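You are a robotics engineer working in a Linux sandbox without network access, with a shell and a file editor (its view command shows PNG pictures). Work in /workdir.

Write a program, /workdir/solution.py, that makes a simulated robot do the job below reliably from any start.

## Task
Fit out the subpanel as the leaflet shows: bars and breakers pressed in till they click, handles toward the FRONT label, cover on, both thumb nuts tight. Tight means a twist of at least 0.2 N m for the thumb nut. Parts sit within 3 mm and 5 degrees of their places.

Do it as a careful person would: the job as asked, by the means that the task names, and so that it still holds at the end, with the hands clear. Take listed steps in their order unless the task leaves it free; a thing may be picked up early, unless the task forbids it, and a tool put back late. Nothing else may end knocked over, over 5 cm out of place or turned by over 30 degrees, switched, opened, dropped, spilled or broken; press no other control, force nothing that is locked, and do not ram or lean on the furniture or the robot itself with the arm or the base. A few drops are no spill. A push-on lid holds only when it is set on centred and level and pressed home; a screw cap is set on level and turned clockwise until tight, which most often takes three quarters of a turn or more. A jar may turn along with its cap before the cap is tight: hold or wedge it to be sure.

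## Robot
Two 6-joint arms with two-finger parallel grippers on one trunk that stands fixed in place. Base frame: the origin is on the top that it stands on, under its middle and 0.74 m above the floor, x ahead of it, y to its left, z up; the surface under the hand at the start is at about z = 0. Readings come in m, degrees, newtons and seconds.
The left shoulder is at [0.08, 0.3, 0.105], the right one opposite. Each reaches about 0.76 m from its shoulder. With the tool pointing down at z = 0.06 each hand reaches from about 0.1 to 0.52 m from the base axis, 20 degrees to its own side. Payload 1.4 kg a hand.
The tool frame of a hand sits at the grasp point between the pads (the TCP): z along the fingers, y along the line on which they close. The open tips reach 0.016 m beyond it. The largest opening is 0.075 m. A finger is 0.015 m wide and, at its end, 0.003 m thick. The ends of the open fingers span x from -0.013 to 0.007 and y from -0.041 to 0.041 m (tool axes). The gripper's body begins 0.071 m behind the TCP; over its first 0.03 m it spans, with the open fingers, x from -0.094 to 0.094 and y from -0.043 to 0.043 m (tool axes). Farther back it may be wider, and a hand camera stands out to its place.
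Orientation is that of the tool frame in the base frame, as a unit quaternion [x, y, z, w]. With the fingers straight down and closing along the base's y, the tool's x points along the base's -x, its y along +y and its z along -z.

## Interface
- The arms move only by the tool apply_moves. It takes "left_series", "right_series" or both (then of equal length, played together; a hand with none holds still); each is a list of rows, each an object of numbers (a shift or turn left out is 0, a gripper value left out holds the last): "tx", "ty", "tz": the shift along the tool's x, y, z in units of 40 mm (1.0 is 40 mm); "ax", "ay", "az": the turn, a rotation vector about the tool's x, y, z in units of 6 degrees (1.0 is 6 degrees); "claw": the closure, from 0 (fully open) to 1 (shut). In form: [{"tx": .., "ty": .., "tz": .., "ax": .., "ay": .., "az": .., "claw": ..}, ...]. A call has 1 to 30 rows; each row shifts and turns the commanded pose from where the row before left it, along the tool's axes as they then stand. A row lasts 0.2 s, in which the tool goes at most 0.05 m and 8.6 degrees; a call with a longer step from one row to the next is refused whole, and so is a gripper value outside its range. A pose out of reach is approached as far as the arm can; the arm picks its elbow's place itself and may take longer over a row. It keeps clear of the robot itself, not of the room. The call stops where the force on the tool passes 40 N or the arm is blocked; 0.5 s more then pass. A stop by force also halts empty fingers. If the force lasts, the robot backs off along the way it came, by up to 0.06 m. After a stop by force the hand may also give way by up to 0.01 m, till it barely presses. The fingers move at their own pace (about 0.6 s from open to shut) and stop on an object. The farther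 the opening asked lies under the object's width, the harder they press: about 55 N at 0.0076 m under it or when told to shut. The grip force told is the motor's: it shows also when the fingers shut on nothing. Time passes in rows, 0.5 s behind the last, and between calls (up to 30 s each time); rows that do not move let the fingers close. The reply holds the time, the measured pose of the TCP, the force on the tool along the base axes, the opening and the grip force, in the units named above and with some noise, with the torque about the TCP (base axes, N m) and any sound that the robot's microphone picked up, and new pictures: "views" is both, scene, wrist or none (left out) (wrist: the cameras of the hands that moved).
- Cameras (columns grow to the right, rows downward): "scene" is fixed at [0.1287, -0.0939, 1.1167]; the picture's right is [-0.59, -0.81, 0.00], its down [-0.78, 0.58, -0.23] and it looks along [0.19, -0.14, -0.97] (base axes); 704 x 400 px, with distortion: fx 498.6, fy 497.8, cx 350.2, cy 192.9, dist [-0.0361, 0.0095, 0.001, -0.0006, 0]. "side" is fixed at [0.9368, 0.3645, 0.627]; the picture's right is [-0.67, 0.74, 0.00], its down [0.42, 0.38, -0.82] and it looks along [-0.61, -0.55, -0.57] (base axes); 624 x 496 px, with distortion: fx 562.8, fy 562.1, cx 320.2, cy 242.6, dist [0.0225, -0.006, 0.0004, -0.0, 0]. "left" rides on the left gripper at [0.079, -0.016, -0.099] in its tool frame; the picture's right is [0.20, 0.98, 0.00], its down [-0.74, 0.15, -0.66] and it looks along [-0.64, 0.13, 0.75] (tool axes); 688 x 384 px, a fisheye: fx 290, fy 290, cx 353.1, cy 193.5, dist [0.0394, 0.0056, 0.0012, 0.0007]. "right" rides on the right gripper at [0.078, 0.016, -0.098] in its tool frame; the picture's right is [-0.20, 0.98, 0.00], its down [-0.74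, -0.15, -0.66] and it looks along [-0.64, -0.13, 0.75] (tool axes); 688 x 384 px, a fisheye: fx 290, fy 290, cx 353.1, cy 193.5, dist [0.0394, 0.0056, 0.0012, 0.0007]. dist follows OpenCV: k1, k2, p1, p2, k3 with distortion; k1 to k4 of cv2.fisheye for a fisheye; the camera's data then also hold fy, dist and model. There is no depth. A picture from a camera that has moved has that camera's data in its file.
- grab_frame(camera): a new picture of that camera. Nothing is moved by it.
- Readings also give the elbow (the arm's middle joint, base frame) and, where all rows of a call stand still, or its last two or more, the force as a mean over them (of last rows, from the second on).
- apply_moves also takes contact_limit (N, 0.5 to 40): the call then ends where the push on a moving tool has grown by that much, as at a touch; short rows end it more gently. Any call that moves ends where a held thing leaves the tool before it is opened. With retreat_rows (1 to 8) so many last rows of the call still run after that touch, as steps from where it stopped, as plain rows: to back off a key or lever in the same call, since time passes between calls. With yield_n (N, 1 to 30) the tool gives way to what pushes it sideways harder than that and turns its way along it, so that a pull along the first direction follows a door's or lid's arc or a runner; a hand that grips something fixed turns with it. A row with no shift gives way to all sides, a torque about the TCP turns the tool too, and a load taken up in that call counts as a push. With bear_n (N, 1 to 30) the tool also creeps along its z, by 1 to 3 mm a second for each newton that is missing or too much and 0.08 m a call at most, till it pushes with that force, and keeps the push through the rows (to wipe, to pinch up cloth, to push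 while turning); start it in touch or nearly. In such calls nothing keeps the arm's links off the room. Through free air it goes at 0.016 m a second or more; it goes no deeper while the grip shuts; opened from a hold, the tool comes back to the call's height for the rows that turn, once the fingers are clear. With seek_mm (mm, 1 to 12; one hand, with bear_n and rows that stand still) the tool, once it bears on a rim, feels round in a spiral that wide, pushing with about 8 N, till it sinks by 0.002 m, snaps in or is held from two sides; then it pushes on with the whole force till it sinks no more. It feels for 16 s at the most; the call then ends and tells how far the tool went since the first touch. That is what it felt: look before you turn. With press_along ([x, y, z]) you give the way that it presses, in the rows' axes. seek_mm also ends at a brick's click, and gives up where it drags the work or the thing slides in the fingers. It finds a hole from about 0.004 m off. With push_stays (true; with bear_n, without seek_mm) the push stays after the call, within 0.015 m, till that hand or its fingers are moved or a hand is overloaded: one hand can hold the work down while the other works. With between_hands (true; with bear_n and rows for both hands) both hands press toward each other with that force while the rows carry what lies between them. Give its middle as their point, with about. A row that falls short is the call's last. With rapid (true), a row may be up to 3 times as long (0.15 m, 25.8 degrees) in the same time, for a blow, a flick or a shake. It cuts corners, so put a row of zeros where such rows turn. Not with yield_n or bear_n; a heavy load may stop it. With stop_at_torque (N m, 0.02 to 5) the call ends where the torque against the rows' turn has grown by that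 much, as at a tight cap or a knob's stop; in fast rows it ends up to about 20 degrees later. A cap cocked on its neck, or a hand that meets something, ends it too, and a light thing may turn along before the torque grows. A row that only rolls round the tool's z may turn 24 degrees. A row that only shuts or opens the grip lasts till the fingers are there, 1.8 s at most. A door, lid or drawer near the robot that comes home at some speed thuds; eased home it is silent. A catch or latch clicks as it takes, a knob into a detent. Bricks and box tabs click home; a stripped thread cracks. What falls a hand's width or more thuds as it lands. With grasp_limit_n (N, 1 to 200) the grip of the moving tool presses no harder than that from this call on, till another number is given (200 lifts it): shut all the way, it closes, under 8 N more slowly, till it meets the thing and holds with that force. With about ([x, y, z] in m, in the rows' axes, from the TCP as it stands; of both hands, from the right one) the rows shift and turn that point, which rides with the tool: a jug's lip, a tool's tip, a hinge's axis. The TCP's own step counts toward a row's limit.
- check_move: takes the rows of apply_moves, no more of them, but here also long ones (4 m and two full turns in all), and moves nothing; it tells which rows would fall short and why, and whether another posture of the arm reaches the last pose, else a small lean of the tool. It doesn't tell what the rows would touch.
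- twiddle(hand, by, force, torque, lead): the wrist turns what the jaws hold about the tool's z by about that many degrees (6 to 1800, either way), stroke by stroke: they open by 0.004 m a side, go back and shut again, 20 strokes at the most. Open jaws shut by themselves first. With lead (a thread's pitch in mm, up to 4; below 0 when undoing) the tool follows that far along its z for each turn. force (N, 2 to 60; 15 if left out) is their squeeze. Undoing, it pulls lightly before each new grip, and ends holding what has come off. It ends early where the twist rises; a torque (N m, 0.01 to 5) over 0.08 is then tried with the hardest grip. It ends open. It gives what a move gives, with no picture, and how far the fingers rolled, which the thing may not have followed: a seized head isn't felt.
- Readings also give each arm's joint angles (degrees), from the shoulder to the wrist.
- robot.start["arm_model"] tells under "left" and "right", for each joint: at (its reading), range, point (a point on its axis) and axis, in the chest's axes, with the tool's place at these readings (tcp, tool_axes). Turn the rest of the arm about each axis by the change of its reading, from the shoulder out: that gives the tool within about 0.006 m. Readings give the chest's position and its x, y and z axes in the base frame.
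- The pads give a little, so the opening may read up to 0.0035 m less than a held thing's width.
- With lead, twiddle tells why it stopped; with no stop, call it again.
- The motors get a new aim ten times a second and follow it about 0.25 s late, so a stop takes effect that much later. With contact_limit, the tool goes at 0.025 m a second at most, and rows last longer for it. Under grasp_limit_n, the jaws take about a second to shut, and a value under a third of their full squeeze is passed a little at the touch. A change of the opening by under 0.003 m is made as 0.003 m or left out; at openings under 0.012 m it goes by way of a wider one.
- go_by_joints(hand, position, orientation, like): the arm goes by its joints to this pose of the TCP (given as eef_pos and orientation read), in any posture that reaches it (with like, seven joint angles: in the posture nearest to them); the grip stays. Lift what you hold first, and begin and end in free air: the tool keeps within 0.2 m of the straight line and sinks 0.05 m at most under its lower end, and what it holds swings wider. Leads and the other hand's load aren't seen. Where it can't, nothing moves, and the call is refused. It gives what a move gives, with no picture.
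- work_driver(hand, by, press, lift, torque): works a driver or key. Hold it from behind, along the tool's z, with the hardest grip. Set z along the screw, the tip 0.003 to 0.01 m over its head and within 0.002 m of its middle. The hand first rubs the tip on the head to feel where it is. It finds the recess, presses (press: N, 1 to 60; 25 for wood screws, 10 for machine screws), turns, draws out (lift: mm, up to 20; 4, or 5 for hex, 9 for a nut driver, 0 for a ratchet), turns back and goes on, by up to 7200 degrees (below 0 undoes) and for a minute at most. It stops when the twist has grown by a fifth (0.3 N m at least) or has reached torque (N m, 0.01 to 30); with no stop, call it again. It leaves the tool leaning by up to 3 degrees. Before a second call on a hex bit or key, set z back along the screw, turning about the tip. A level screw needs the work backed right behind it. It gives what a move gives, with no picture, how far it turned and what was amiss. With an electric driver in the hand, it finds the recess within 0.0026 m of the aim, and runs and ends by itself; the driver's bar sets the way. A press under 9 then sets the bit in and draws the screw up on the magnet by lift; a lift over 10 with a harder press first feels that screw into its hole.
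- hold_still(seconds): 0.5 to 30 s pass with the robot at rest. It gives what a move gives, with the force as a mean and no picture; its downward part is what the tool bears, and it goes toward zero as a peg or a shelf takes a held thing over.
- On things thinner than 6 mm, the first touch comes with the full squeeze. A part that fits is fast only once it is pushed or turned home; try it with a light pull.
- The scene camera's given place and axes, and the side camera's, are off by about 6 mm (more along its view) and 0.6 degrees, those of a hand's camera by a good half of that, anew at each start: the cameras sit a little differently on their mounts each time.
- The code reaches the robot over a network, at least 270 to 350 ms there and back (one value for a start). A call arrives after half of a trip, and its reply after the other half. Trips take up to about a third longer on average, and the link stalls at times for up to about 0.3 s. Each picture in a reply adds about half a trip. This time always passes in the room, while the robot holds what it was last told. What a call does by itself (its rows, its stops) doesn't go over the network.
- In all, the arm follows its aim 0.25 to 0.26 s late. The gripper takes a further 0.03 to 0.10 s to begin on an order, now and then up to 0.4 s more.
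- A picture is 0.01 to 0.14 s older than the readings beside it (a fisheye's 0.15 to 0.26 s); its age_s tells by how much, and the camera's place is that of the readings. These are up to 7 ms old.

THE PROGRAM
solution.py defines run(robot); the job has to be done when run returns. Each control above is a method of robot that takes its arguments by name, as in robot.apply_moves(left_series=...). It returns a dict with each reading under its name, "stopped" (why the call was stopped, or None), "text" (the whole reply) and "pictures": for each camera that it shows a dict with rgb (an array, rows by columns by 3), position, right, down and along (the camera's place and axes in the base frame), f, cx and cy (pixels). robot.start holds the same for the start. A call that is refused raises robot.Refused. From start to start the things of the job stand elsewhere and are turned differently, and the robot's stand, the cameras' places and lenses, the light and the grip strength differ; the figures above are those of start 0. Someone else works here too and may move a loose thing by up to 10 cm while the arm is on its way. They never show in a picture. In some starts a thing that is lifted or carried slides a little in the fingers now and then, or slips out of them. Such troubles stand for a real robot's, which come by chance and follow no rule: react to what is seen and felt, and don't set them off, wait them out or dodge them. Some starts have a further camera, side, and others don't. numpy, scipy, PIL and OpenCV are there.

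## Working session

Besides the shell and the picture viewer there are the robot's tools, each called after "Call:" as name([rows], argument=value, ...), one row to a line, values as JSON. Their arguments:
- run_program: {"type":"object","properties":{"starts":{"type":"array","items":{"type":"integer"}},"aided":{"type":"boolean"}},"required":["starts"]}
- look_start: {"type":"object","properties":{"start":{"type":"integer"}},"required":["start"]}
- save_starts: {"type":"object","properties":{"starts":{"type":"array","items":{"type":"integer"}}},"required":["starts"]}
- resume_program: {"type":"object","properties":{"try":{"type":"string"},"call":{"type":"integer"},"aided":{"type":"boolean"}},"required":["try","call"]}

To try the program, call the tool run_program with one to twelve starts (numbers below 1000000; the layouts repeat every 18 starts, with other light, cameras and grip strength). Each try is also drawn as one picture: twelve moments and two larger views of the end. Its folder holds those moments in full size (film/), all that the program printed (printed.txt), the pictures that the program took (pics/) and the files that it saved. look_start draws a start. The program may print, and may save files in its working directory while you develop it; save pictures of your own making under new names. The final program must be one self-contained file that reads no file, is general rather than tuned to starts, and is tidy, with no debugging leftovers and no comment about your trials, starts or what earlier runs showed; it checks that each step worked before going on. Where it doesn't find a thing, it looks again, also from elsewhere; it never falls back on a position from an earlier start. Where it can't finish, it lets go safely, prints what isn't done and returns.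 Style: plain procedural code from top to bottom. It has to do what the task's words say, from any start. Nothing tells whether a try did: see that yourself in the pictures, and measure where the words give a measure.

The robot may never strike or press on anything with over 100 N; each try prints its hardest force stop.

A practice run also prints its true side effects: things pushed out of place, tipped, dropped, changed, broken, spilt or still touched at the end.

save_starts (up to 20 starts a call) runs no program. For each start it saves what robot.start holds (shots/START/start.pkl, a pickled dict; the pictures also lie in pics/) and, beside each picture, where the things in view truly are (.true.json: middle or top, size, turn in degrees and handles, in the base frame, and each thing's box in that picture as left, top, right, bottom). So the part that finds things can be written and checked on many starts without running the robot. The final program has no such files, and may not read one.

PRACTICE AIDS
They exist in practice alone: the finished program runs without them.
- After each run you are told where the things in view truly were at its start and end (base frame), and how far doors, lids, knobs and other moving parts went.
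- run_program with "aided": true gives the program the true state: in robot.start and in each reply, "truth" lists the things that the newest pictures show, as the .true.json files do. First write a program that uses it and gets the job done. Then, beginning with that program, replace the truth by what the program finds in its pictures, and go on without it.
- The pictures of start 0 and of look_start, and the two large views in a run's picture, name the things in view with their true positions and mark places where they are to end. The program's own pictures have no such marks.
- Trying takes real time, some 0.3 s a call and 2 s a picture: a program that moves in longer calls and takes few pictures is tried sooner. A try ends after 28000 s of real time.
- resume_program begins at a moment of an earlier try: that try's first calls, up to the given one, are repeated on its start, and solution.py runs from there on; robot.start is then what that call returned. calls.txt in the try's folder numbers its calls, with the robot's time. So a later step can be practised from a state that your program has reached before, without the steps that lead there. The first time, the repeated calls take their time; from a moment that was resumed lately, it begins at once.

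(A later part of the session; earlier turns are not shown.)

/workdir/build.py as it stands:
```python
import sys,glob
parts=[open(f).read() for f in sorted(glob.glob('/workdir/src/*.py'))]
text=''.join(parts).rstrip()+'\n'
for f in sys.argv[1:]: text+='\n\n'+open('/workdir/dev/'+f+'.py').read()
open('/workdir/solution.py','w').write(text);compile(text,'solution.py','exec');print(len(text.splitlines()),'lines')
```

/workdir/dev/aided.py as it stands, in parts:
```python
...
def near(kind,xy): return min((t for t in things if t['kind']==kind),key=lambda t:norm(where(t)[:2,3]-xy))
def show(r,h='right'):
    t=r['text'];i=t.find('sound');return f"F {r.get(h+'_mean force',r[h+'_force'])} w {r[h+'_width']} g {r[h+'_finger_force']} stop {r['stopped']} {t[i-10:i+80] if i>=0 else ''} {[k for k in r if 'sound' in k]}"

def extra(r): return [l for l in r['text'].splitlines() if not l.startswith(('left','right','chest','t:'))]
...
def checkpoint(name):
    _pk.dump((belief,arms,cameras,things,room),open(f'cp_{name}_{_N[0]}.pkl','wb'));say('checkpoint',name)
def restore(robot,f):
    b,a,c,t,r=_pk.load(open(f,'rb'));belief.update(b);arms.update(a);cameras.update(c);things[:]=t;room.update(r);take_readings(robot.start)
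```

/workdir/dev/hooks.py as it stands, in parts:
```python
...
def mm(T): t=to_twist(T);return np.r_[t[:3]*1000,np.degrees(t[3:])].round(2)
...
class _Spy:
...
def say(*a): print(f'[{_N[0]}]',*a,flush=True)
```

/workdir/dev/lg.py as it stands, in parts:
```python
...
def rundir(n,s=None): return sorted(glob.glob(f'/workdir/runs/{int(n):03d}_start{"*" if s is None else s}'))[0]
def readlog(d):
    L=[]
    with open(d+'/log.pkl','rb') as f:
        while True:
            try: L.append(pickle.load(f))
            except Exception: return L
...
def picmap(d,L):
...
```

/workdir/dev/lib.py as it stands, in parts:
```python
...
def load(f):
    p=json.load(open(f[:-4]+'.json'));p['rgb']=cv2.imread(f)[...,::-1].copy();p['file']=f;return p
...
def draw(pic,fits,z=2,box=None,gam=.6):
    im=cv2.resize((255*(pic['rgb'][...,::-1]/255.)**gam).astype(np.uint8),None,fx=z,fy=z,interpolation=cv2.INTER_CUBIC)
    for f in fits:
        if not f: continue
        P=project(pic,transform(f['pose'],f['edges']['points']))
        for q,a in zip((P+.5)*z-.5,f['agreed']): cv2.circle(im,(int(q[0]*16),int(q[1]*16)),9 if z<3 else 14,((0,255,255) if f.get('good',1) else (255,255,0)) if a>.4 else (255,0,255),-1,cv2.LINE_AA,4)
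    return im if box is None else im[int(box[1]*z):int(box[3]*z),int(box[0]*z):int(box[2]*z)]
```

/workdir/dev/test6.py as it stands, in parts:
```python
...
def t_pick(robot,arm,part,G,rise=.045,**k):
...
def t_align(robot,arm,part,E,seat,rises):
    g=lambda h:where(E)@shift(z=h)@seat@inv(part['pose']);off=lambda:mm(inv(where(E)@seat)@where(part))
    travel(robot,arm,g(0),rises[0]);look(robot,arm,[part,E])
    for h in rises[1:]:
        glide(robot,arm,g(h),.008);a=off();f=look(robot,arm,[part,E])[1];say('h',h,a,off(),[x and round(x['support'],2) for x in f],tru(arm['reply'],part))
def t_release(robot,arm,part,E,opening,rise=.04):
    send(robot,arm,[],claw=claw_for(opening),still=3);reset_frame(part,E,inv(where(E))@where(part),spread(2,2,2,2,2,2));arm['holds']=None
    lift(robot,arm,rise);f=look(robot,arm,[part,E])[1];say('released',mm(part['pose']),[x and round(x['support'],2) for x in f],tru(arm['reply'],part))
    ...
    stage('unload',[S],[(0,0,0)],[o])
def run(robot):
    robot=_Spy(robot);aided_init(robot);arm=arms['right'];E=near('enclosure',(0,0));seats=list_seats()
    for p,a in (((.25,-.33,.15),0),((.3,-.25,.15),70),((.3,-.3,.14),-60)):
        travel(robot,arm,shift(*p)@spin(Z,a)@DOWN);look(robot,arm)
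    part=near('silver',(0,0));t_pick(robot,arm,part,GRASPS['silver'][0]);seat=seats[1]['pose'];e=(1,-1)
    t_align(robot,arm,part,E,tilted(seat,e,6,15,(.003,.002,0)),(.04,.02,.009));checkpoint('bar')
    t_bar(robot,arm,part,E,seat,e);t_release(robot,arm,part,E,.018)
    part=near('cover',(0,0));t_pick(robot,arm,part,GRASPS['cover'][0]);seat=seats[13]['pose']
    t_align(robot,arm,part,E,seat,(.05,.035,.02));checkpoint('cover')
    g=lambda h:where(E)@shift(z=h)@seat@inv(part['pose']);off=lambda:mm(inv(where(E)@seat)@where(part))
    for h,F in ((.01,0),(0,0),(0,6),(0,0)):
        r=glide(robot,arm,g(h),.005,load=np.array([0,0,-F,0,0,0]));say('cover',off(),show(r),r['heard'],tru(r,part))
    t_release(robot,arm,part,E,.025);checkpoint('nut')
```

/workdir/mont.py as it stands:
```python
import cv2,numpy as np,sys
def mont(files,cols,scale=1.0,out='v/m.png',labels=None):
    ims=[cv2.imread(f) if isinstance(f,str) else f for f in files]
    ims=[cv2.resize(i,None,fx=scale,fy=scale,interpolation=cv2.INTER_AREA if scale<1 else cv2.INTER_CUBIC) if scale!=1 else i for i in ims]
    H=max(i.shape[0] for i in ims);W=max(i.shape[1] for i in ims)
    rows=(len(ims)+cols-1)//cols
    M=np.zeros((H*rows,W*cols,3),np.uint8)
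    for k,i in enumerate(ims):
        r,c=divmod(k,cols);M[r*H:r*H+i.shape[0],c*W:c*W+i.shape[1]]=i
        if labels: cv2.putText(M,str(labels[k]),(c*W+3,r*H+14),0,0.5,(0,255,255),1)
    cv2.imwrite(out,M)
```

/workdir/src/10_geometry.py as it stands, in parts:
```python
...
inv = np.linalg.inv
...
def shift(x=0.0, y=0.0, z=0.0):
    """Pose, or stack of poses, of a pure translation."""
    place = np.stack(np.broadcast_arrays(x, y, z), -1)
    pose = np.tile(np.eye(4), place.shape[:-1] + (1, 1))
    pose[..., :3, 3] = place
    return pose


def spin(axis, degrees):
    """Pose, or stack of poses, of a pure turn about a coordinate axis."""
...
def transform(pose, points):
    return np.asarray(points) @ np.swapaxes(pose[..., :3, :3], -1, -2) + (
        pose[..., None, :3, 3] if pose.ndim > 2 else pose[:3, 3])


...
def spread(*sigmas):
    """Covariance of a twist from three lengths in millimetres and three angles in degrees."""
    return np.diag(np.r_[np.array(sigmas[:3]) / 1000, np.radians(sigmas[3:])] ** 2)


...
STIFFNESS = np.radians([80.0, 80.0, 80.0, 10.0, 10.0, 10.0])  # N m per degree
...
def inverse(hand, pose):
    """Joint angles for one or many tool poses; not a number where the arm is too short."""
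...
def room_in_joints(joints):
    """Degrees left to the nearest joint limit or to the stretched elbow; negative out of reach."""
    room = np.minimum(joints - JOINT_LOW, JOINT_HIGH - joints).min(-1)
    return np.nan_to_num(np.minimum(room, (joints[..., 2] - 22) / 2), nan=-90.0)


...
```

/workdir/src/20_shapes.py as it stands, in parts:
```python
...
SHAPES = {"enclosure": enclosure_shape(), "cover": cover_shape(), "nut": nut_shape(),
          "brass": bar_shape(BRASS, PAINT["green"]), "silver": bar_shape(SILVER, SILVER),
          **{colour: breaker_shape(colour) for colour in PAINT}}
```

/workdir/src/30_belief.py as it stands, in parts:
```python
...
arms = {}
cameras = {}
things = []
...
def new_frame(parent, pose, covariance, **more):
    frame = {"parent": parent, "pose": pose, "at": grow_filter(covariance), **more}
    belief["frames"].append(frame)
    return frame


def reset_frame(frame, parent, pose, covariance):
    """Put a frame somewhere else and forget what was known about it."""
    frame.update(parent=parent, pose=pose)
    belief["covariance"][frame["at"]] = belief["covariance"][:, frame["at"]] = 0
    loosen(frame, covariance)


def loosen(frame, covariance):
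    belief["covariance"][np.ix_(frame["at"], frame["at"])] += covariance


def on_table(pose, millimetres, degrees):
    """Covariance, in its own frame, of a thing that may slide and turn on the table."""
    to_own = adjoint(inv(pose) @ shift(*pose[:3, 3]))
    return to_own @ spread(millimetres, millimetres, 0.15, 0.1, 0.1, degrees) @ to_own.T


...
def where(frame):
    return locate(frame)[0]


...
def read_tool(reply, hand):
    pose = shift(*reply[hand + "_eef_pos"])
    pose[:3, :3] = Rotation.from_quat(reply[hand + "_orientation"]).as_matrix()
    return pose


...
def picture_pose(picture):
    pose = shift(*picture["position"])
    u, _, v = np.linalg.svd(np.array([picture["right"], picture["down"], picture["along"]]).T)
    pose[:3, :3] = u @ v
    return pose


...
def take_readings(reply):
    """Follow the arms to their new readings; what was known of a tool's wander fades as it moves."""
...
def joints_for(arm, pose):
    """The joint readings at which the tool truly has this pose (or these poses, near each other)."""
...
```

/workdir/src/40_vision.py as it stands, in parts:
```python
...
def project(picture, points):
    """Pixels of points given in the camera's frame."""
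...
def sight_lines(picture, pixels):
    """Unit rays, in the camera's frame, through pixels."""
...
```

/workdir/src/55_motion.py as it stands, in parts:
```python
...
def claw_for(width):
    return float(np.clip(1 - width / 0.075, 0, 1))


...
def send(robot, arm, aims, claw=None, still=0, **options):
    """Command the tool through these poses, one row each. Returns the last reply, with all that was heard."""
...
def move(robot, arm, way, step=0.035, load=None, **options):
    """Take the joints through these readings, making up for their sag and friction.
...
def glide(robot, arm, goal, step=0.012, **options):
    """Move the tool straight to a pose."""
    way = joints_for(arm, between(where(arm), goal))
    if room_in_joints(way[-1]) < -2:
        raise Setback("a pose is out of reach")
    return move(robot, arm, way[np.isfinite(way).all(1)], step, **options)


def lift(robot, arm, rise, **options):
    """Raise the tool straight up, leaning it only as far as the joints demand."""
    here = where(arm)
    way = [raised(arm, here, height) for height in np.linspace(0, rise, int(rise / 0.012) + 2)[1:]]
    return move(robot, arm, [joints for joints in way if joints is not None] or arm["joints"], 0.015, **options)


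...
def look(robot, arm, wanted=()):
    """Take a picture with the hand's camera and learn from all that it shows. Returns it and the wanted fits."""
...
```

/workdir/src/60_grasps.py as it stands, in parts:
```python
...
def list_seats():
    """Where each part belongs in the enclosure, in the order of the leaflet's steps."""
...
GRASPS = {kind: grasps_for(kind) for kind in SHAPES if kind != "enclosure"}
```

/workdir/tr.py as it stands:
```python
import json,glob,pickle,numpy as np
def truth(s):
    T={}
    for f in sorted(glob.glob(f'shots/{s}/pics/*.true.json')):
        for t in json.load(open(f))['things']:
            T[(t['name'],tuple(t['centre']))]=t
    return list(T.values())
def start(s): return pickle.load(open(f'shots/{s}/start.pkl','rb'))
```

Call:
run_program(starts=[0], aided=true)

```text
start 0: the program ran to its end; ended at 110 s after 53 calls; force stops 0; side effects: none; picture: runs/013_start0/film.png
truly, at the start (base frame, m): subpanel enclosure middle [0.296, -0.202, 0.033], turned -91.0 degrees; panel cover middle [0.497, -0.205, 0.01], turned -91.0 degrees; brass ground bar middle [0.475, 0.025, 0.008], turned -100.0 degrees; silver neutral bar middle [0.452, -0.455, 0.008], turned -91.0 degrees; green double breaker middle [0.382, -0.442, 0.033], turned -79.0 degrees; red twenty amp breaker middle [0.292, 0.017, 0.012], turned -106.0 degrees; red twenty amp breaker middle [0.265, -0.4, 0.033], turned -90.0 degrees; blue fifteen amp breaker middle [0.162, 0.014, 0.033], turned -103.0 degrees; yellow twenty five amp breaker middle [0.398, 0.004, 0.033], turned -93.0 degrees; blue fifteen amp breaker middle [0.277, -0.454, 0.012], turned -112.0 degrees; blue fifteen amp breaker middle [0.283, 0.158, 0.012], turned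 73.0 degrees; red twenty amp breaker middle [0.38, 0.052, 0.033], turned -90.0 degrees; yellow twenty five amp breaker middle [0.188, -0.499, 0.033], turned -102.0 degrees; red twenty amp breaker middle [0.435, 0.167, 0.012], turned 139.0 degrees; blue fifteen amp breaker middle [0.399, -0.538, 0.033], turned -76.0 degrees; thumb nut middle [0.543, 0.07, 0.008], turned -67.0 degrees
truly, at the end (base frame, m): subpanel enclosure middle [0.296, -0.203, 0.033], turned -91.0 degrees; panel cover middle [0.297, -0.202, 0.062], turned -91.0 degrees; brass ground bar middle [0.475, 0.025, 0.008], turned -100.0 degrees; silver neutral bar middle [0.357, -0.234, 0.038], turned -91.0 degrees; green double breaker middle [0.382, -0.442, 0.033], turned -79.0 degrees; red twenty amp breaker middle [0.292, 0.017, 0.012], turned -106.0 degrees; red twenty amp breaker middle [0.265, -0.4, 0.033], turned -90.0 degrees; blue fifteen amp breaker middle [0.162, 0.014, 0.033], turned -103.0 degrees; yellow twenty five amp breaker middle [0.398, 0.004, 0.033], turned -93.0 degrees; blue fifteen amp breaker middle [0.277, -0.454, 0.012], turned -112.0 degrees; blue fifteen amp breaker middle [0.283, 0.158, 0.012], turned 73.0 degrees; red twenty amp breaker middle [0.38, 0.052, 0.033], turned -90.0 degrees; yellow twenty five amp breaker middle [0.188, -0.499, 0.033], turned -102.0 degrees; red twenty amp breaker middle [0.435, 0.167, 0.012], turned 139.0 degrees; blue fifteen amp breaker middle [0.399, -0.538, 0.033], turned -76.0 degrees; thumb nut middle [0.543, 0.07, 0.008], turned -67.0 degrees
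56, -0.231, 0.043], -91.0, 15, [0.03, 0.056])
[23] end [ 2.39 -0.97 -0.18] [14.66  4.96 -0.87] [1.8, 2.8, -1.0]  None ([0.356, -0.235, 0.043], -91.0, 14, [0.03, 0.056])
[24] pitch [ 3.06 -1.52  0.64] [14.47 -0.31 -0.69] [1.5, -0.4, 1.8]  None ([0.356, -0.235, 0.041], -92.0, 13, [0.031, 0.05])
[25] roll [ 2.3  -2.22 -0.08] [-0.18 -1.27  0.43] [-1.8, 1.8, 1.8] heard: snap None ([0.357, -0.234, 0.038], -91.0, 0, [0.03, 0.045])
[26] press [ 2.44 -0.34 -0.03] [-0.05 -1.3   0.3 ] [-4.6, 0.8, 8.5]  None ([0.357, -0.234, 0.038], -91.0, 0, [0.03, 0.045])
[27] press [ 2.7  -0.32 -0.59] [ 0.14 -1.31  0.28] [-2.0, 1.3, 19.8]  None ([0.357, -0.234, 0.038], -91.0, 0, [0.03, 0.045])
[28] press [ 3.13 -3.12 -4.86] [-0.85 -1.45  0.37] [-3.6, 0.2, 26.5]  None ([0.357, -0.234, 0.038], -91.0, 0, [0.03, 0.045])
[29] unload [ 1.05 -0.25  0.08] [ 0.17 -0.77  0.31] [-1.9, 1.5, -3.1]  None ([0.357, -0.234, 0.038], -91.0, 0, [0.03, 0.045])
[32] released [29.01 60.6  32.21 -4.58  0.94  0.26] [np.float64(0.84), np.float64(0.46)] ([0.357, -0.234, 0.038], -91.0, 0, [0.03, 0.045])
[36] hover 0.86 [ 0.27 -2.21 -0.13  0.11  0.26 -0.14]
[37] down [ 0.43 -1.23  1.23  0.08  0.26 -0.07]
[38] grip F [-0.58, -0.31, 1.76] w 0.0118 g 55.4 stop None  [] [ 0.64 -0.22  1.56 -0.12  0.29 -0.13]
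[40] in hand 0.56 [-0.58 -0.23 -1.8   0.55  0.07  0.26] [ 0.08 -1.62 -0.35 -1.15 -0.04 -0.03]
[44] h 0.035 [ 1.45 -3.47 32.9  -0.57 -0.54 -0.1 ] [ 1.33 -3.26 32.31 -0.58 -0.63  0.09] [np.float64(0.81), np.float64(0.65)] ([0.293, -0.203, 0.094], -91.0, 1, [0.081, 0.106])
[46] h 0.02 [-0.03  0.14 21.54 -0.05 -0.42  0.22] [ 0.52  0.62 21.07 -0.07 -0.47  0.18] [np.float64(0.79), np.float64(0.65)] ([0.297, -0.202, 0.083], -91.0, 1, [0.071, 0.095])
[46] checkpoint cover
[47] cover [ 0.16  0.81  9.94  0.13 -0.04 -0.03] F [1.1, -0.1, -2.8] w 0.0118 g 54.8 stop None  []  ([0.296, -0.202, 0.072], -91.0, 1, [0.06, 0.083])
[48] cover [-0.11  0.59  0.87  0.23  0.35 -0.19] F [0.4, 1.1, 0.8] w 0.0118 g 54.5 stop None  []  ([0.296, -0.202, 0.062], -92.0, 0, [0.052, 0.072])
[49] cover [ 0.52  0.78  0.21  0.08  0.09 -0.21] F [-1.1, -1.6, 3.0] w 0.0118 g 54.9 stop None  []  ([0.296, -0.202, 0.062], -92.0, 0, [0.052, 0.071])
[50] cover [-0.37  0.37  0.25  0.07  0.22 -0.08] F [1.6, -1.6, -2.1] w 0.0118 g 54.7 stop None  []  ([0.296, -0.202, 0.062], -92.0, 0, [0.052, 0.071])
[53] released [-0.38  1.99 51.48  0.44 -0.52 -0.16] [np.float64(0.66), np.float64(0.41)] ([0.297, -0.202, 0.062], -91.0, 0, [0.052, 0.071])
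[53] checkpoint nut
```

```bash
cd /workdir; sed 's/np.float64//g' runs/013_start0/printed.txt | cut -c1-200 | head -10; python dev/lg.py 13 46,53 z=1.4,cols=2
```

```text
[10] hover 0.63 [-2.28  0.49 -0.54 -0.12 -0.09 -0.26]
[11] down [-1.26 -0.66  1.65 -0.04  0.01  0.19]
[12] grip F [-1.0, 0.12, 0.77] w 0.009 g 55.2 stop None  [] [-0.78 -1.26  2.15  0.21  0.12  0.33]
[14] in hand 0.67 [ 0.42 -0.32 -1.41 -0.45 -1.3   0.23] [-0.03 -0.56  0.31 -0.22  0.    0.18]
[18] h 0.02 [-1.77  7.95 23.02  0.7  -0.09 -0.26] [-1.92  7.78 22.74  0.97 -0.07 -0.23] [(0.58), (0.51)] ([0.359, -0.232, 0.067], -91.0, 16, [0.054, 0.08])
[20] h 0.009 [-0.65  3.06  8.08  0.14 -0.11 -0.07] [-0.44  2.62  8.11  0.23 -0.15 -0.2 ] [(0.52), (0.5)] ([0.358, -0.232, 0.052], -91.0, 15, [0.038, 0.065])
[20] checkpoint bar
[21] touch [-2.96  0.51 -0.07] [14.59  5.74 -0.73] [-0.4, 0.0, 3.0]  None ([0.356, -0.231, 0.043], -91.0, 14, [0.03, 0.056])
[22] side [-3.03 -1.04 -0.61] [14.64  5.77 -0.72] [4.1, -0.1, 3.6]  None ([0.356, -0.231, 0.043], -91.0, 15, [0.03, 0.056])
[23] end [ 2.39 -0.97 -0.18] [14.66  4.96 -0.87] [1.8, 2.8, -1.0]  None ([0.356, -0.235, 0.043], -91.0, 14, [0.03, 0.056])
```

View /workdir/v/m1.png

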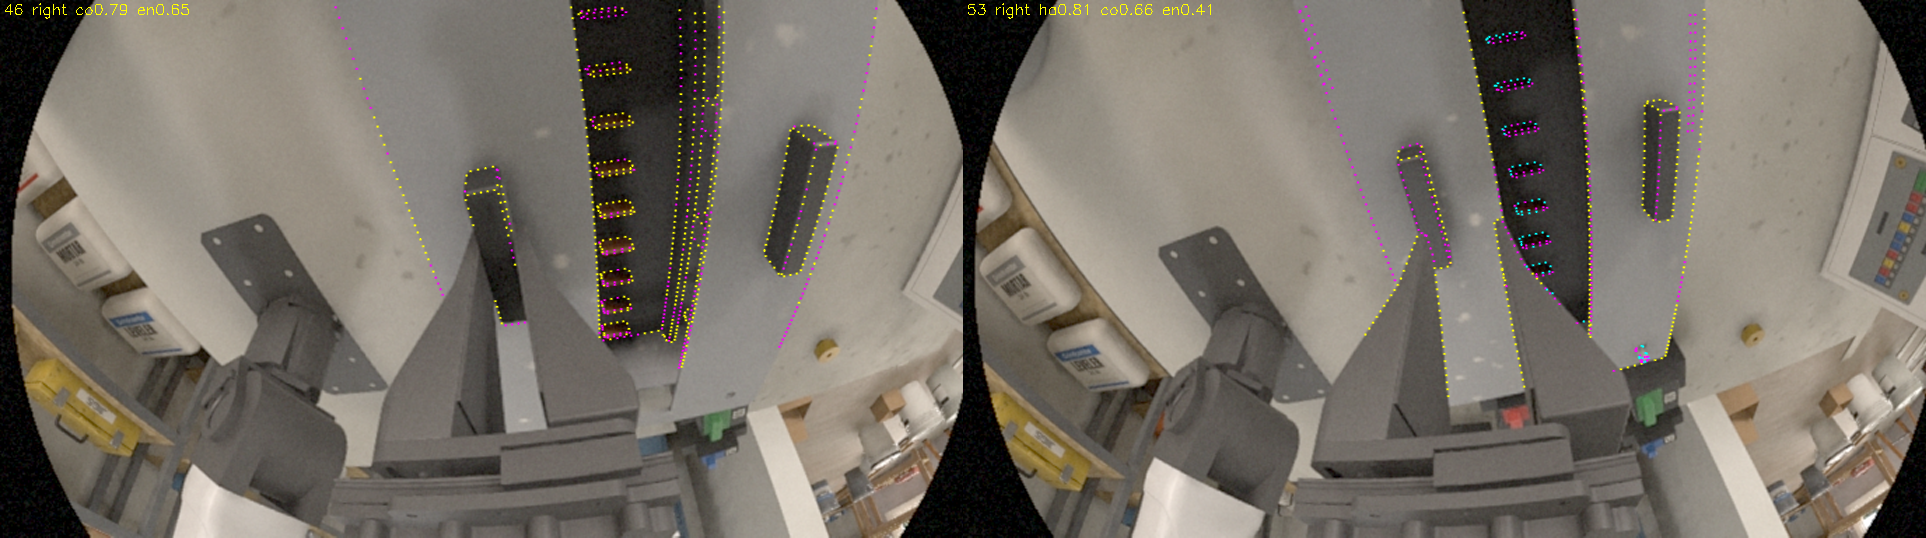

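```bash
cd /workdir
python - <<'E'
s=open('/workdir/dev/test6.py').read()
open('/workdir/dev/test7.py','w').write(s[:s.index('def run')]+'''
def run(robot):
    robot=_Spy(robot);restore(robot,'/workdir/runs/013_start0/cp_nut_53.pkl');arm=arms['right'];E=near('enclosure',(0,0));seats=list_seats()
    pic=look(robot,arm)[0];C=where(cameras['right']);d=C[:3,:3]@sight_lines(pic,np.array([(1750-963)/1.4,335/1.4]));p=C[:3,3]+d*(.01-C[2,3])/d[2];say('nut at',p)
    T=shift(p[0],p[1],0);part=new_frame(None,T,on_table(T,6,.01),kind='nut',shape=SHAPES['nut']);things.append(part)
    seat=seats[15]['pose']
    G=max((g for g in GRASPS['nut'] if g['final']),key=lambda g:min(room_in_joints(joints_for(arm,T@g['pose']))+0,20)-abs(joints_for(arm,T@g['pose'])[5])/20);say(joints_for(arm,T@G['pose']))
    t_pick(robot,arm,part,G)
    seat=seat@max(spin(Z,np.arange(0,360,15)),key=lambda R:-abs(joints_for(arm,where(E)@seat@R@inv(part['pose']))[5]))
    t_align(robot,arm,part,E,seat,(.045,.028,.016));checkpoint('stud')
    g=lambda h:where(E)@shift(z=h)@seat@inv(part['pose']);off=lambda:mm(inv(where(E)@seat)@where(part))
    for h,F in ((.011,0),(.008,0),(.008,4),(.008,8)):
        r=glide(robot,arm,g(h),.004,load=np.array([0,0,-F,0,0,0]));say('nut',off(),show(r),r['heard'])
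    look(robot,arm,[part,E]);say(off());checkpoint('on')
    for k in range(3):
        t=r['t'];r=robot.twiddle(hand='right',by=1800,force=15,torque=.3,lead=1.0);take_readings(r);say(r['t']-t,off(),show(r),extra(r),[l for l in r['text'].splitlines() if l.startswith('right ')],r['right_wrist_torque'])
        if r['stopped']: break
    arm['aim']=read_tool(r,'right');arm['holds']=None;reset_frame(part,E,seat,spread(1,1,5,1,1,.01))
    look(robot,arm);t_release(robot,arm,part,E,.04,.03)
''')
E
python build.py hooks aided test7
```

```text
1113 lines
```

Call:
resume_program(try="013_start0", call=53)

```text
start 0: the program ran to its end; ended at 349 s after 27 calls; force stops 0; side effects: none; picture: runs/014_start0/film.png
truly, at the start (base frame, m): subpanel enclosure middle [0.296, -0.202, 0.033], turned -91.0 degrees; panel cover middle [0.497, -0.205, 0.01], turned -91.0 degrees; brass ground bar middle [0.475, 0.025, 0.008], turned -100.0 degrees; silver neutral bar middle [0.452, -0.455, 0.008], turned -91.0 degrees; green double breaker middle [0.382, -0.442, 0.033], turned -79.0 degrees; red twenty amp breaker middle [0.292, 0.017, 0.012], turned -106.0 degrees; red twenty amp breaker middle [0.265, -0.4, 0.033], turned -90.0 degrees; blue fifteen amp breaker middle [0.162, 0.014, 0.033], turned -103.0 degrees; yellow twenty five amp breaker middle [0.398, 0.004, 0.033], turned -93.0 degrees; blue fifteen amp breaker middle [0.277, -0.454, 0.012], turned -112.0 degrees; blue fifteen amp breaker middle [0.283, 0.158, 0.012], turned 73.0 degrees; red twenty amp breaker middle [0.38, 0.052, 0.033], turned -90.0 degrees; yellow twenty five amp breaker middle [0.188, -0.499, 0.033], turned -102.0 degrees; red twenty amp breaker middle [0.435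, 0.167, 0.012], turned 139.0 degrees; blue fifteen amp breaker middle [0.399, -0.538, 0.033], turned -76.0 degrees; thumb nut middle [0.543, 0.07, 0.008], turned -67.0 degrees
truly, at the end (base frame, m): subpanel enclosure middle [0.296, -0.202, 0.033], turned -91.0 degrees; panel cover middle [0.297, -0.201, 0.062], turned -91.0 degrees; brass ground bar middle [0.475, 0.025, 0.008], turned -100.0 degrees; silver neutral bar middle [0.357, -0.234, 0.038], turned -91.0 degrees; green double breaker middle [0.382, -0.442, 0.033], turned -79.0 degrees; red twenty amp breaker middle [0.292, 0.017, 0.012], turned -106.0 degrees; red twenty amp breaker middle [0.265, -0.4, 0.033], turned -90.0 degrees; blue fifteen amp breaker middle [0.162, 0.014, 0.033], turned -103.0 degrees; yellow twenty five amp breaker middle [0.398, 0.004, 0.033], turned -93.0 degrees; blue fifteen amp breaker middle [0.277, -0.454, 0.012], turned -112.0 degrees; blue fifteen amp breaker middle [0.283, 0.158, 0.012], turned 73.0 degrees; red twenty amp breaker middle [0.38, 0.052, 0.033], turned -90.0 degrees; yellow twenty five amp breaker middle [0.188, -0.499, 0.033], turned -102.0 degrees; red twenty amp breaker middle [0.435, 0.167, 0.012], turned 139.0 degrees; blue fifteen amp breaker middle [0.399, -0.538, 0.033], turned -76.0 degrees; thumb nut middle [0.543, 0.07, 0.008], turned -67.0 degrees
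[1] nut at [ 0.52 -0.46  0.01]
[1] [ -13.61   55.01   48.34   79.5    -0.22 -102.95]
[5] hover 0.87 [-0.2  -0.92  2.56  0.01  0.09 -0.05]
[6] down [-0.88  2.85  4.18 -0.58 -0.18  0.  ]
[7] grip F [1.72, -0.35, 0.15] w 0.0245 g 54.6 stop None  [] [-0.65  2.6   4.41 -0.56 -0.12  0.01]
[9] in hand 0.9 [ 1.14  0.16 -4.94  0.08 -0.82 -0.02] [ 0.02 -0.51  0.34 -0.1   0.    0.06]
[13] h 0.028 [-0.91  0.25 30.14  0.17  0.04 -0.32] [-0.9  -0.15 29.88  0.    0.14 -0.3 ] [np.float64(0.78), np.float64(0.18)] None
[15] h 0.016 [-0.71 -0.22 16.39  0.01  0.12 -0.16] [-0.79 -0.19 16.15 -0.16  0.1  -0.14] [np.float64(0.85), np.float64(0.11)] None
[15] checkpoint stud
[16] nut [-0.11 -0.14 11.09 -0.02 -0.01  0.2 ] F [1.5, -0.2, -0.2] w 0.0245 g 54.9 stop None  [] 
[17] nut [-0.15 -0.68  6.81 -0.05 -0.    0.19] F [-2.0, 1.0, 0.1] w 0.0245 g 54.5 stop None  [] 
[18] nut [ 0.21 -0.11  6.59 -0.07  0.04  0.17] F [-2.6, 0.5, 2.9] w 0.0245 g 54.9 stop None  [] 
[19] nut [ 0.39  0.05  6.5  -0.02 -0.04  0.17] F [-1.1, 0.4, 4.5] w 0.0245 g 55.2 stop None  [] 
[20] [-0.01 -0.59  6.65 -0.   -0.19  0.15]
[20] checkpoint on
[21] 64.0 [ -1.29  -0.65   2.71   1.65  -2.04 -84.79] F [0.74, -0.16, 0.52] w 0.075 g 0.0 stop None  [] ['fingers rolled: 183.0', 'strokes: 4'] [] [-0.03, 0.02, 0.0]
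[22] 64.99999999999997 [  0.47   2.18   2.81   2.45  -0.44 -93.85] F [0.98, -0.3, 0.54] w 0.0747 g 0.0 stop None  [] ['fingers rolled: 191.0', 'strokes: 3'] [] [0.0, -0.02, -0.02]
[23] 64.20000000000005 [  1.31  -0.85   1.96   1.71  -0.9  -91.77] F [1.11, -0.25, 0.39] w 0.075 g 0.1 stop None  [] ['fingers rolled: 360.0', 'strokes: 3'] [] [0.0, -0.07, -0.01]
[27] released [149.15  63.07  61.22  -0.34  -1.75 -14.3 ] [np.float64(0.79), np.float64(0.5)] None
```

```bash
cd /workdir; cat > /tmp/a.py <<'E'
exec(open('/workdir/dev/lg.py').read().split("if __name__")[0])
d=rundir(14);L=readlog(d);M=picmap(d,L)
for e in L:
    if e[0]=='call' and e[1] in (20,21,22,23): print([l for l in e[4]['text'].splitlines() if not l.startswith(('left','chest'))])
print(sorted(M));print(os.listdir(d+'/pics'))
F=sorted(glob.glob(d+'/pics/*right.png'))
ims=[draw(load(f),[],3,[250,130,450,300]) for f in F[-4:]]
mont(ims,4,.8,'v/m1.png')
E
python /tmp/a.py
```

```text
['t: 150.0', 'right_eef_pos: [0.3572, -0.3521, 0.0775]', 'right_orientation: [0.144, 0.989, 0.001, -0.033]', 'right_force: [-0.4, -0.7, 5.8]', 'right_mean force: [-0.81, 0.07, 5.1]', 'right_wrist_torque: [-0.02, 0.0, -0.01]', 'right_width: 0.0245', 'right_finger_force: 54.5', 'right_joint angles: [-10.7, 20.4, 0.0, 92.1, 71.3, 90.0, 5.9]', 'right_elbow: [0.17, -0.321, 0.3531]', "right joints allow a turn about the tool's z of: [110.0, -130.0]"]
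['t: 212.9', 'right_eef_pos: [0.3567, -0.3495, 0.0711]', 'right_orientation: [0.776, 0.63, -0.029, -0.017]', 'right_force: [0.8, -0.5, 0.3]', 'right_mean force: [0.74, -0.16, 0.52]', 'right_wrist_torque: [-0.03, 0.02, 0.0]', 'right_width: 0.075', 'right_finger_force: 0.0', 'right_joint angles: [-16.9, 10.9, 0.0, 104.8, 67.7, 91.7, 85.0]', 'right_elbow: [0.1271, -0.3199, 0.3641]', 'fingers rolled: 183.0', 'strokes: 4']
['t: 277.9', 'right_eef_pos: [0.3586, -0.3517, 0.0705]', 'right_orientation: [0.823, 0.567, -0.018, -0.008]', 'right_force: [0.4, 0.1, 0.3]', 'right_mean force: [0.98, -0.3, 0.54]', 'right_wrist_torque: [0.0, -0.02, -0.02]', 'right_width: 0.0747', 'right_finger_force: 0.0', 'right_joint angles: [-17.6, 8.6, 0.0, 107.6, 65.8, 91.1, 93.4]', 'right_elbow: [0.1168, -0.3181, 0.366]', 'fingers rolled: 191.0', 'strokes: 3']
['t: 342.1', 'right_eef_pos: [0.3556, -0.3517, 0.0701]', 'right_orientation: [0.813, 0.582, -0.02, -0.015]', 'right_force: [1.1, 0.0, 0.1]', 'right_mean force: [1.11, -0.25, 0.39]', 'right_wrist_torque: [0.0, -0.07, -0.01]', 'right_width: 0.075', 'right_finger_force: 0.1', 'right_joint angles: [-17.8, 9.1, 0.0, 107.2, 66.4, 90.9, 91.0]', 'right_elbow: [0.1191, -0.319, 0.366]', 'fingers rolled: 360.0', 'strokes: 3']
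[0, 1, 3, 5, 9, 11, 13, 15, 20, 24, 27]
['095_right.png', '095_right.json', '103_right.png', '070_right.json', '089_right.png', '075_right.json', '082_right.png', '071_right.png', '089_right.json', '106_right.json', '085_right.png', '103_right.json', '077_right.png', '077_right.json', '085_right.json', '087_right.json', '075_right.png', '082_right.json', '087_right.png', '071_right.json', '106_right.png', '070_right.png']
```

View /workdir/v/m1.png

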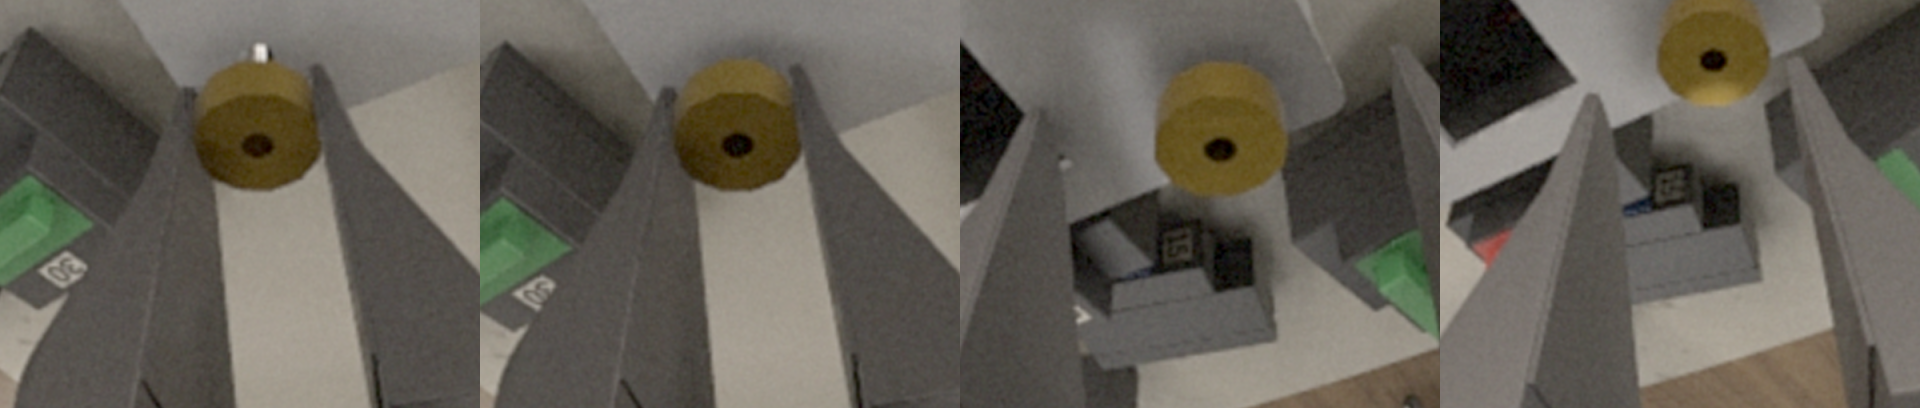

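```bash
cd /workdir; sed -n '66,76p' runs/014_start0/calls.txt; python - <<'E'
s=open('/workdir/dev/test6.py').read()
open('/workdir/dev/test7.py','w').write(s[:s.index('def run')]+'''
def run(robot):
    robot=_Spy(robot);restore(robot,'/workdir/runs/014_start0/cp_on_20.pkl');arm=arms['right'];E=near('enclosure',(0,0));part=arm['holds']
    G=GRASPS['nut'][0];seat=list_seats()[15]['pose']
    def tool(angle,grip,h): return where(E)@shift(*(inv(where(E))@where(part))[:2,3],h)@spin(Z,angle)@grip
    def defl(): return ((inverse('right',arm['aim'])-arm['joints']-arm['sag'])*STIFFNESS)[5].round(2)
    h=(inv(where(E))@where(part))[2,3];grip=shift(z=-h)@inv(where(E)@shift(*(inv(where(E))@where(part))[:2,3]))@where(arm)
    a0=np.degrees(np.arctan2(-grip[1,0],-grip[0,0]));grip=G['pose'];j=arm['joints'][5]
    A=np.arange(-180,180,5.);J=joints_for(arm,np.array([tool(a,grip,h) for a in A]));lo=A[np.argmin(abs(J[:,5]+95))];say(a0,lo,h)
    r=move(robot,arm,joints_for(arm,np.array([where(part)@spin(Z,-a)@inv(part['pose']) for a in np.arange(5,90,5)])),.03,load=np.array([0,0,-5,0,0,0]));say('first',defl(),show(r),extra(r))
    for k in range(16):
        send(robot,arm,[],claw=claw_for(.036),still=2)
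        if arm['holds']: arm['holds']=None;reset_frame(part,E,shift(.15,.064,h),spread(.5,.5,1,.5,.5,.01))
        loosen(part,spread(.1,.1,.8,.1,.1,.01));h=part['pose'][2,3]
        B=np.arange(lo-190,lo+1,5.);J=joints_for(arm,np.array([tool(a,grip,h) for a in B]));i=np.argmin(abs(J[:,5]-arm['joints'][5]))
        move(robot,arm,J[i:],.03);f=look(robot,arm,[part])[1][0];h=part['pose'][2,3];e=mm(inv(tool(lo,grip,h))@where(arm))
        r=send(robot,arm,[],claw=1.0,still=1,grasp_limit_n=12);g=(r['right_width'],r['right_finger_force']);t=r['t']
        r=move(robot,arm,joints_for(arm,np.array([tool(a,grip,h) for a in B[::-1]])),.03,load=np.array([0,0,-2,0,0,0]),stop_at_torque=.12)
        say(k,mm(part['pose']),round(f['support'],2),e[:3],g,round(r['t']-t,1),arm['joints'][5].round(1),defl(),r['right_wrist_torque'],r['stopped'],extra(r))
        if r['stopped']: break
    checkpoint('snug')
    r=send(robot,arm,[],claw=1.0,still=1,grasp_limit_n=40)
    for tq in (.1,.1,.2,.2,.3,.3,.3,.3,.4,.4,.4,0):
        r=move(robot,arm,arm['joints'],.01,load=np.array([0,0,0,0,0,-tq]),still=2);say(tq,arm['joints'][5].round(2),defl(),r['right_wrist_torque'],r['right_finger_force'],extra(r))
    send(robot,arm,[],claw=claw_for(.04),still=3);lift(robot,arm,.02);loosen(part,spread(.1,.1,.8,.1,.1,.01));look(robot,arm,[part]);say(mm(part['pose']))
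''')
E
python build.py hooks aided test7
```

```text
66 138.7 s apply_moves
67 140.7 s apply_moves
68 141.9 s apply_moves
69 143.8 s apply_moves
70 145.5 s apply_moves
71 147.2 s apply_moves
72 148.9 s apply_moves
73 150.0 s apply_moves
74 212.9 s twiddle
75 277.9 s twiddle
76 342.1 s twiddle
1119 lines
```

Call:
resume_program(try="014_start0", call=73)

```text
start 0: the program ran to its end; ended at 429 s after 77 calls; force stops 0; side effects: none; picture: runs/015_start0/film.png
truly, at the start (base frame, m): subpanel enclosure middle [0.296, -0.202, 0.033], turned -91.0 degrees; panel cover middle [0.497, -0.205, 0.01], turned -91.0 degrees; brass ground bar middle [0.475, 0.025, 0.008], turned -100.0 degrees; silver neutral bar middle [0.452, -0.455, 0.008], turned -91.0 degrees; green double breaker middle [0.382, -0.442, 0.033], turned -79.0 degrees; red twenty amp breaker middle [0.292, 0.017, 0.012], turned -106.0 degrees; red twenty amp breaker middle [0.265, -0.4, 0.033], turned -90.0 degrees; blue fifteen amp breaker middle [0.162, 0.014, 0.033], turned -103.0 degrees; yellow twenty five amp breaker middle [0.398, 0.004, 0.033], turned -93.0 degrees; blue fifteen amp breaker middle [0.277, -0.454, 0.012], turned -112.0 degrees; blue fifteen amp breaker middle [0.283, 0.158, 0.012], turned 73.0 degrees; red twenty amp breaker middle [0.38, 0.052, 0.033], turned -90.0 degrees; yellow twenty five amp breaker middle [0.188, -0.499, 0.033], turned -102.0 degrees; red twenty amp breaker middle [0.435, 0.167, 0.012], turned 139.0 degrees; blue fifteen amp breaker middle [0.399, -0.538, 0.033], turned -76.0 degrees; thumb nut middle [0.543, 0.07, 0.008], turned -67.0 degrees
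truly, at the end (base frame, m): subpanel enclosure middle [0.296, -0.203, 0.033], turned -92.0 degrees; panel cover middle [0.297, -0.202, 0.062], turned -92.0 degrees; brass ground bar middle [0.475, 0.025, 0.008], turned -100.0 degrees; green double breaker middle [0.382, -0.442, 0.033], turned -79.0 degrees; red twenty amp breaker middle [0.292, 0.017, 0.012], turned -106.0 degrees; red twenty amp breaker middle [0.265, -0.4, 0.033], turned -90.0 degrees; blue fifteen amp breaker middle [0.162, 0.014, 0.033], turned -103.0 degrees; yellow twenty five amp breaker middle [0.398, 0.004, 0.033], turned -93.0 degrees; blue fifteen amp breaker middle [0.277, -0.454, 0.012], turned -112.0 degrees; blue fifteen amp breaker middle [0.283, 0.158, 0.012], turned 73.0 degrees; red twenty amp breaker middle [0.38, 0.052, 0.033], turned -90.0 degrees; yellow twenty five amp breaker middle [0.188, -0.499, 0.033], turned -102.0 degrees; red twenty amp breaker middle [0.435, 0.167, 0.012], turned 139.0 degrees; blue fifteen amp breaker middle [0.399, -0.538, 0.033], turned -76.0 degrees; thumb nut middle [0.543, 0.07, 0.008], turned -67.0 degrees; thumb nut middle [0.356, -0.354, 0.063], turned 130.0 degrees
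06 F [0.4, 1.0, 3.9] w 0.0245 g 54.9 stop None  [] []
[6] 0 [151.28  63.44  63.09  -0.07   0.89   0.  ] 0.87 [0.21 0.7  2.78] (0.0254, 10.0) 10.5 78.4 0.1 [0.03, -0.03, 0.03] None []
[11] 1 [151.42  63.26  62.79  -0.23   1.17   0.  ] 0.87 [ 0.5   1.02 -1.02] (0.0254, 11.1) 9.7 77.9 0.17 [0.0, 0.06, 0.05] None []
[16] 2 [151.48  63.2   62.42  -0.39   1.4    0.  ] 0.88 [ 1.11  0.19 -2.02] (0.0248, 14.7) 10.3 78.6 0.13 [0.04, 0.17, 0.05] None []
[21] 3 [151.56  63.2   62.15  -0.35   1.52   0.  ] 0.87 [-0.15  0.54 -0.78] (0.0254, 8.6) 10.1 78.4 0.1 [0.03, 0.06, 0.06] None []
[26] 4 [151.63  63.17  61.7   -0.24   1.61   0.  ] 0.9 [ 1.53  0.32 -1.53] (0.0254, 10.4) 10.9 77.9 0.17 [-0.01, 0.0, 0.02] None []
[31] 5 [151.72  63.1   61.26  -0.27   1.67   0.  ] 0.86 [ 0.99  1.76 -0.91] (0.0254, 7.6) 11.3 77.7 0.2 [-0.01, -0.07, 0.05] None []
[36] 6 [151.8   62.98  60.87  -0.27   1.77   0.  ] 0.89 [ 2.37  0.84 -2.29] (0.0251, 15.6) 9.7 78.1 0.11 [0.01, -0.03, 0.05] None []
[41] 7 [151.77  62.99  60.34  -0.22   1.88  -0.  ] 0.88 [ 1.05  0.89 -1.2 ] (0.0248, 15.2) 10.5 78.2 0.13 [0.0, 0.13, 0.03] None []
[46] 8 [151.77  62.95  59.79  -0.22   1.9   -0.  ] 0.88 [-0.3  -1.08 -2.25] (0.0251, 12.3) 7.3 78.1 0.13 [0.09, -0.08, 0.0] None []
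[51] 9 [151.87  62.9   59.35  -0.27   1.96   0.  ] 0.91 [ 1.66  1.14 -1.3 ] (0.0254, 8.2) 7.3 78.0 0.13 [-0.03, 0.05, 0.06] None []
[56] 10 [151.83  62.76  58.8   -0.27   2.03  -0.  ] 0.86 [-0.14  1.12 -0.48] (0.0251, 13.9) 8.9 78.0 0.11 [-0.03, -0.04, 0.02] None []
[61] 11 [151.86  62.64  58.26  -0.28   2.06  -0.  ] 0.83 [ 1.27  0.2  -1.1 ] (0.0248, 15.9) 1.9 -74.3 -0.09 [0.03, 0.07, -0.07] stopped in row 5 (right hand): the torque grew by the amount asked; the commanded pose is now the measured one ['stopped in row 5 (right hand): the torque grew by the amount asked; the commanded pose is now the measured one']
[61] checkpoint snug
[63] 0.1 -74.2 0.08 [0.03, 0.07, 0.07] 30.7 []
[64] 0.1 -74.21 0.1 [0.02, 0.05, 0.01] 31.0 []
[65] 0.2 -74.15 0.19 [0.05, 0.1, 0.06] 31.3 []
[66] 0.2 -74.14 0.2 [0.01, 0.08, 0.09] 30.9 []
[67] 0.3 -73.91 0.26 [0.1, 0.22, 0.14] 31.7 []
[68] 0.3 -73.81 0.28 [0.1, 0.19, 0.11] 31.3 []
[69] 0.3 -73.48 0.24 [0.12, 0.18, 0.18] 31.0 []
[70] 0.3 -73.35 0.28 [0.04, 0.18, 0.13] 31.3 []
[71] 0.4 -72.53 0.26 [0.07, 0.15, 0.2] 31.5 []
[72] 0.4 -72.02 0.31 [0.16, 0.21, 0.18] 30.9 []
[73] 0.4 -71.49 0.31 [-0.05, -0.02, 0.22] 30.4 []
[74] 0 -71.52 0.0 [0.12, 0.14, -0.02] 31.4 []
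[77] [151.6   61.98  58.16  -0.16   2.07  -0.  ]
```

```bash
cd /workdir
cat > /tmp/a.py <<'E'
exec(open('/workdir/dev/lib.py').read())
ims=[];lab=[]
for s in range(18):
    p=load(f'shots/{s}/pics/000_scene.png');t=[t for t in truth(s) if 'silver' in t['name']]
    if not t: continue
    u,v=project(p,transform(inv(picture_pose(p)),t[0]['centre'])).astype(int);ims.append(draw(p,[],4,[u-32,max(v-28,0),u+32,v+28],.8));lab.append(f"{s} t{t[0]['tilt']}")
mont(ims,6,1,'v/m1.png',lab)
E
python /tmp/a.py
```

```text
(no output)
```

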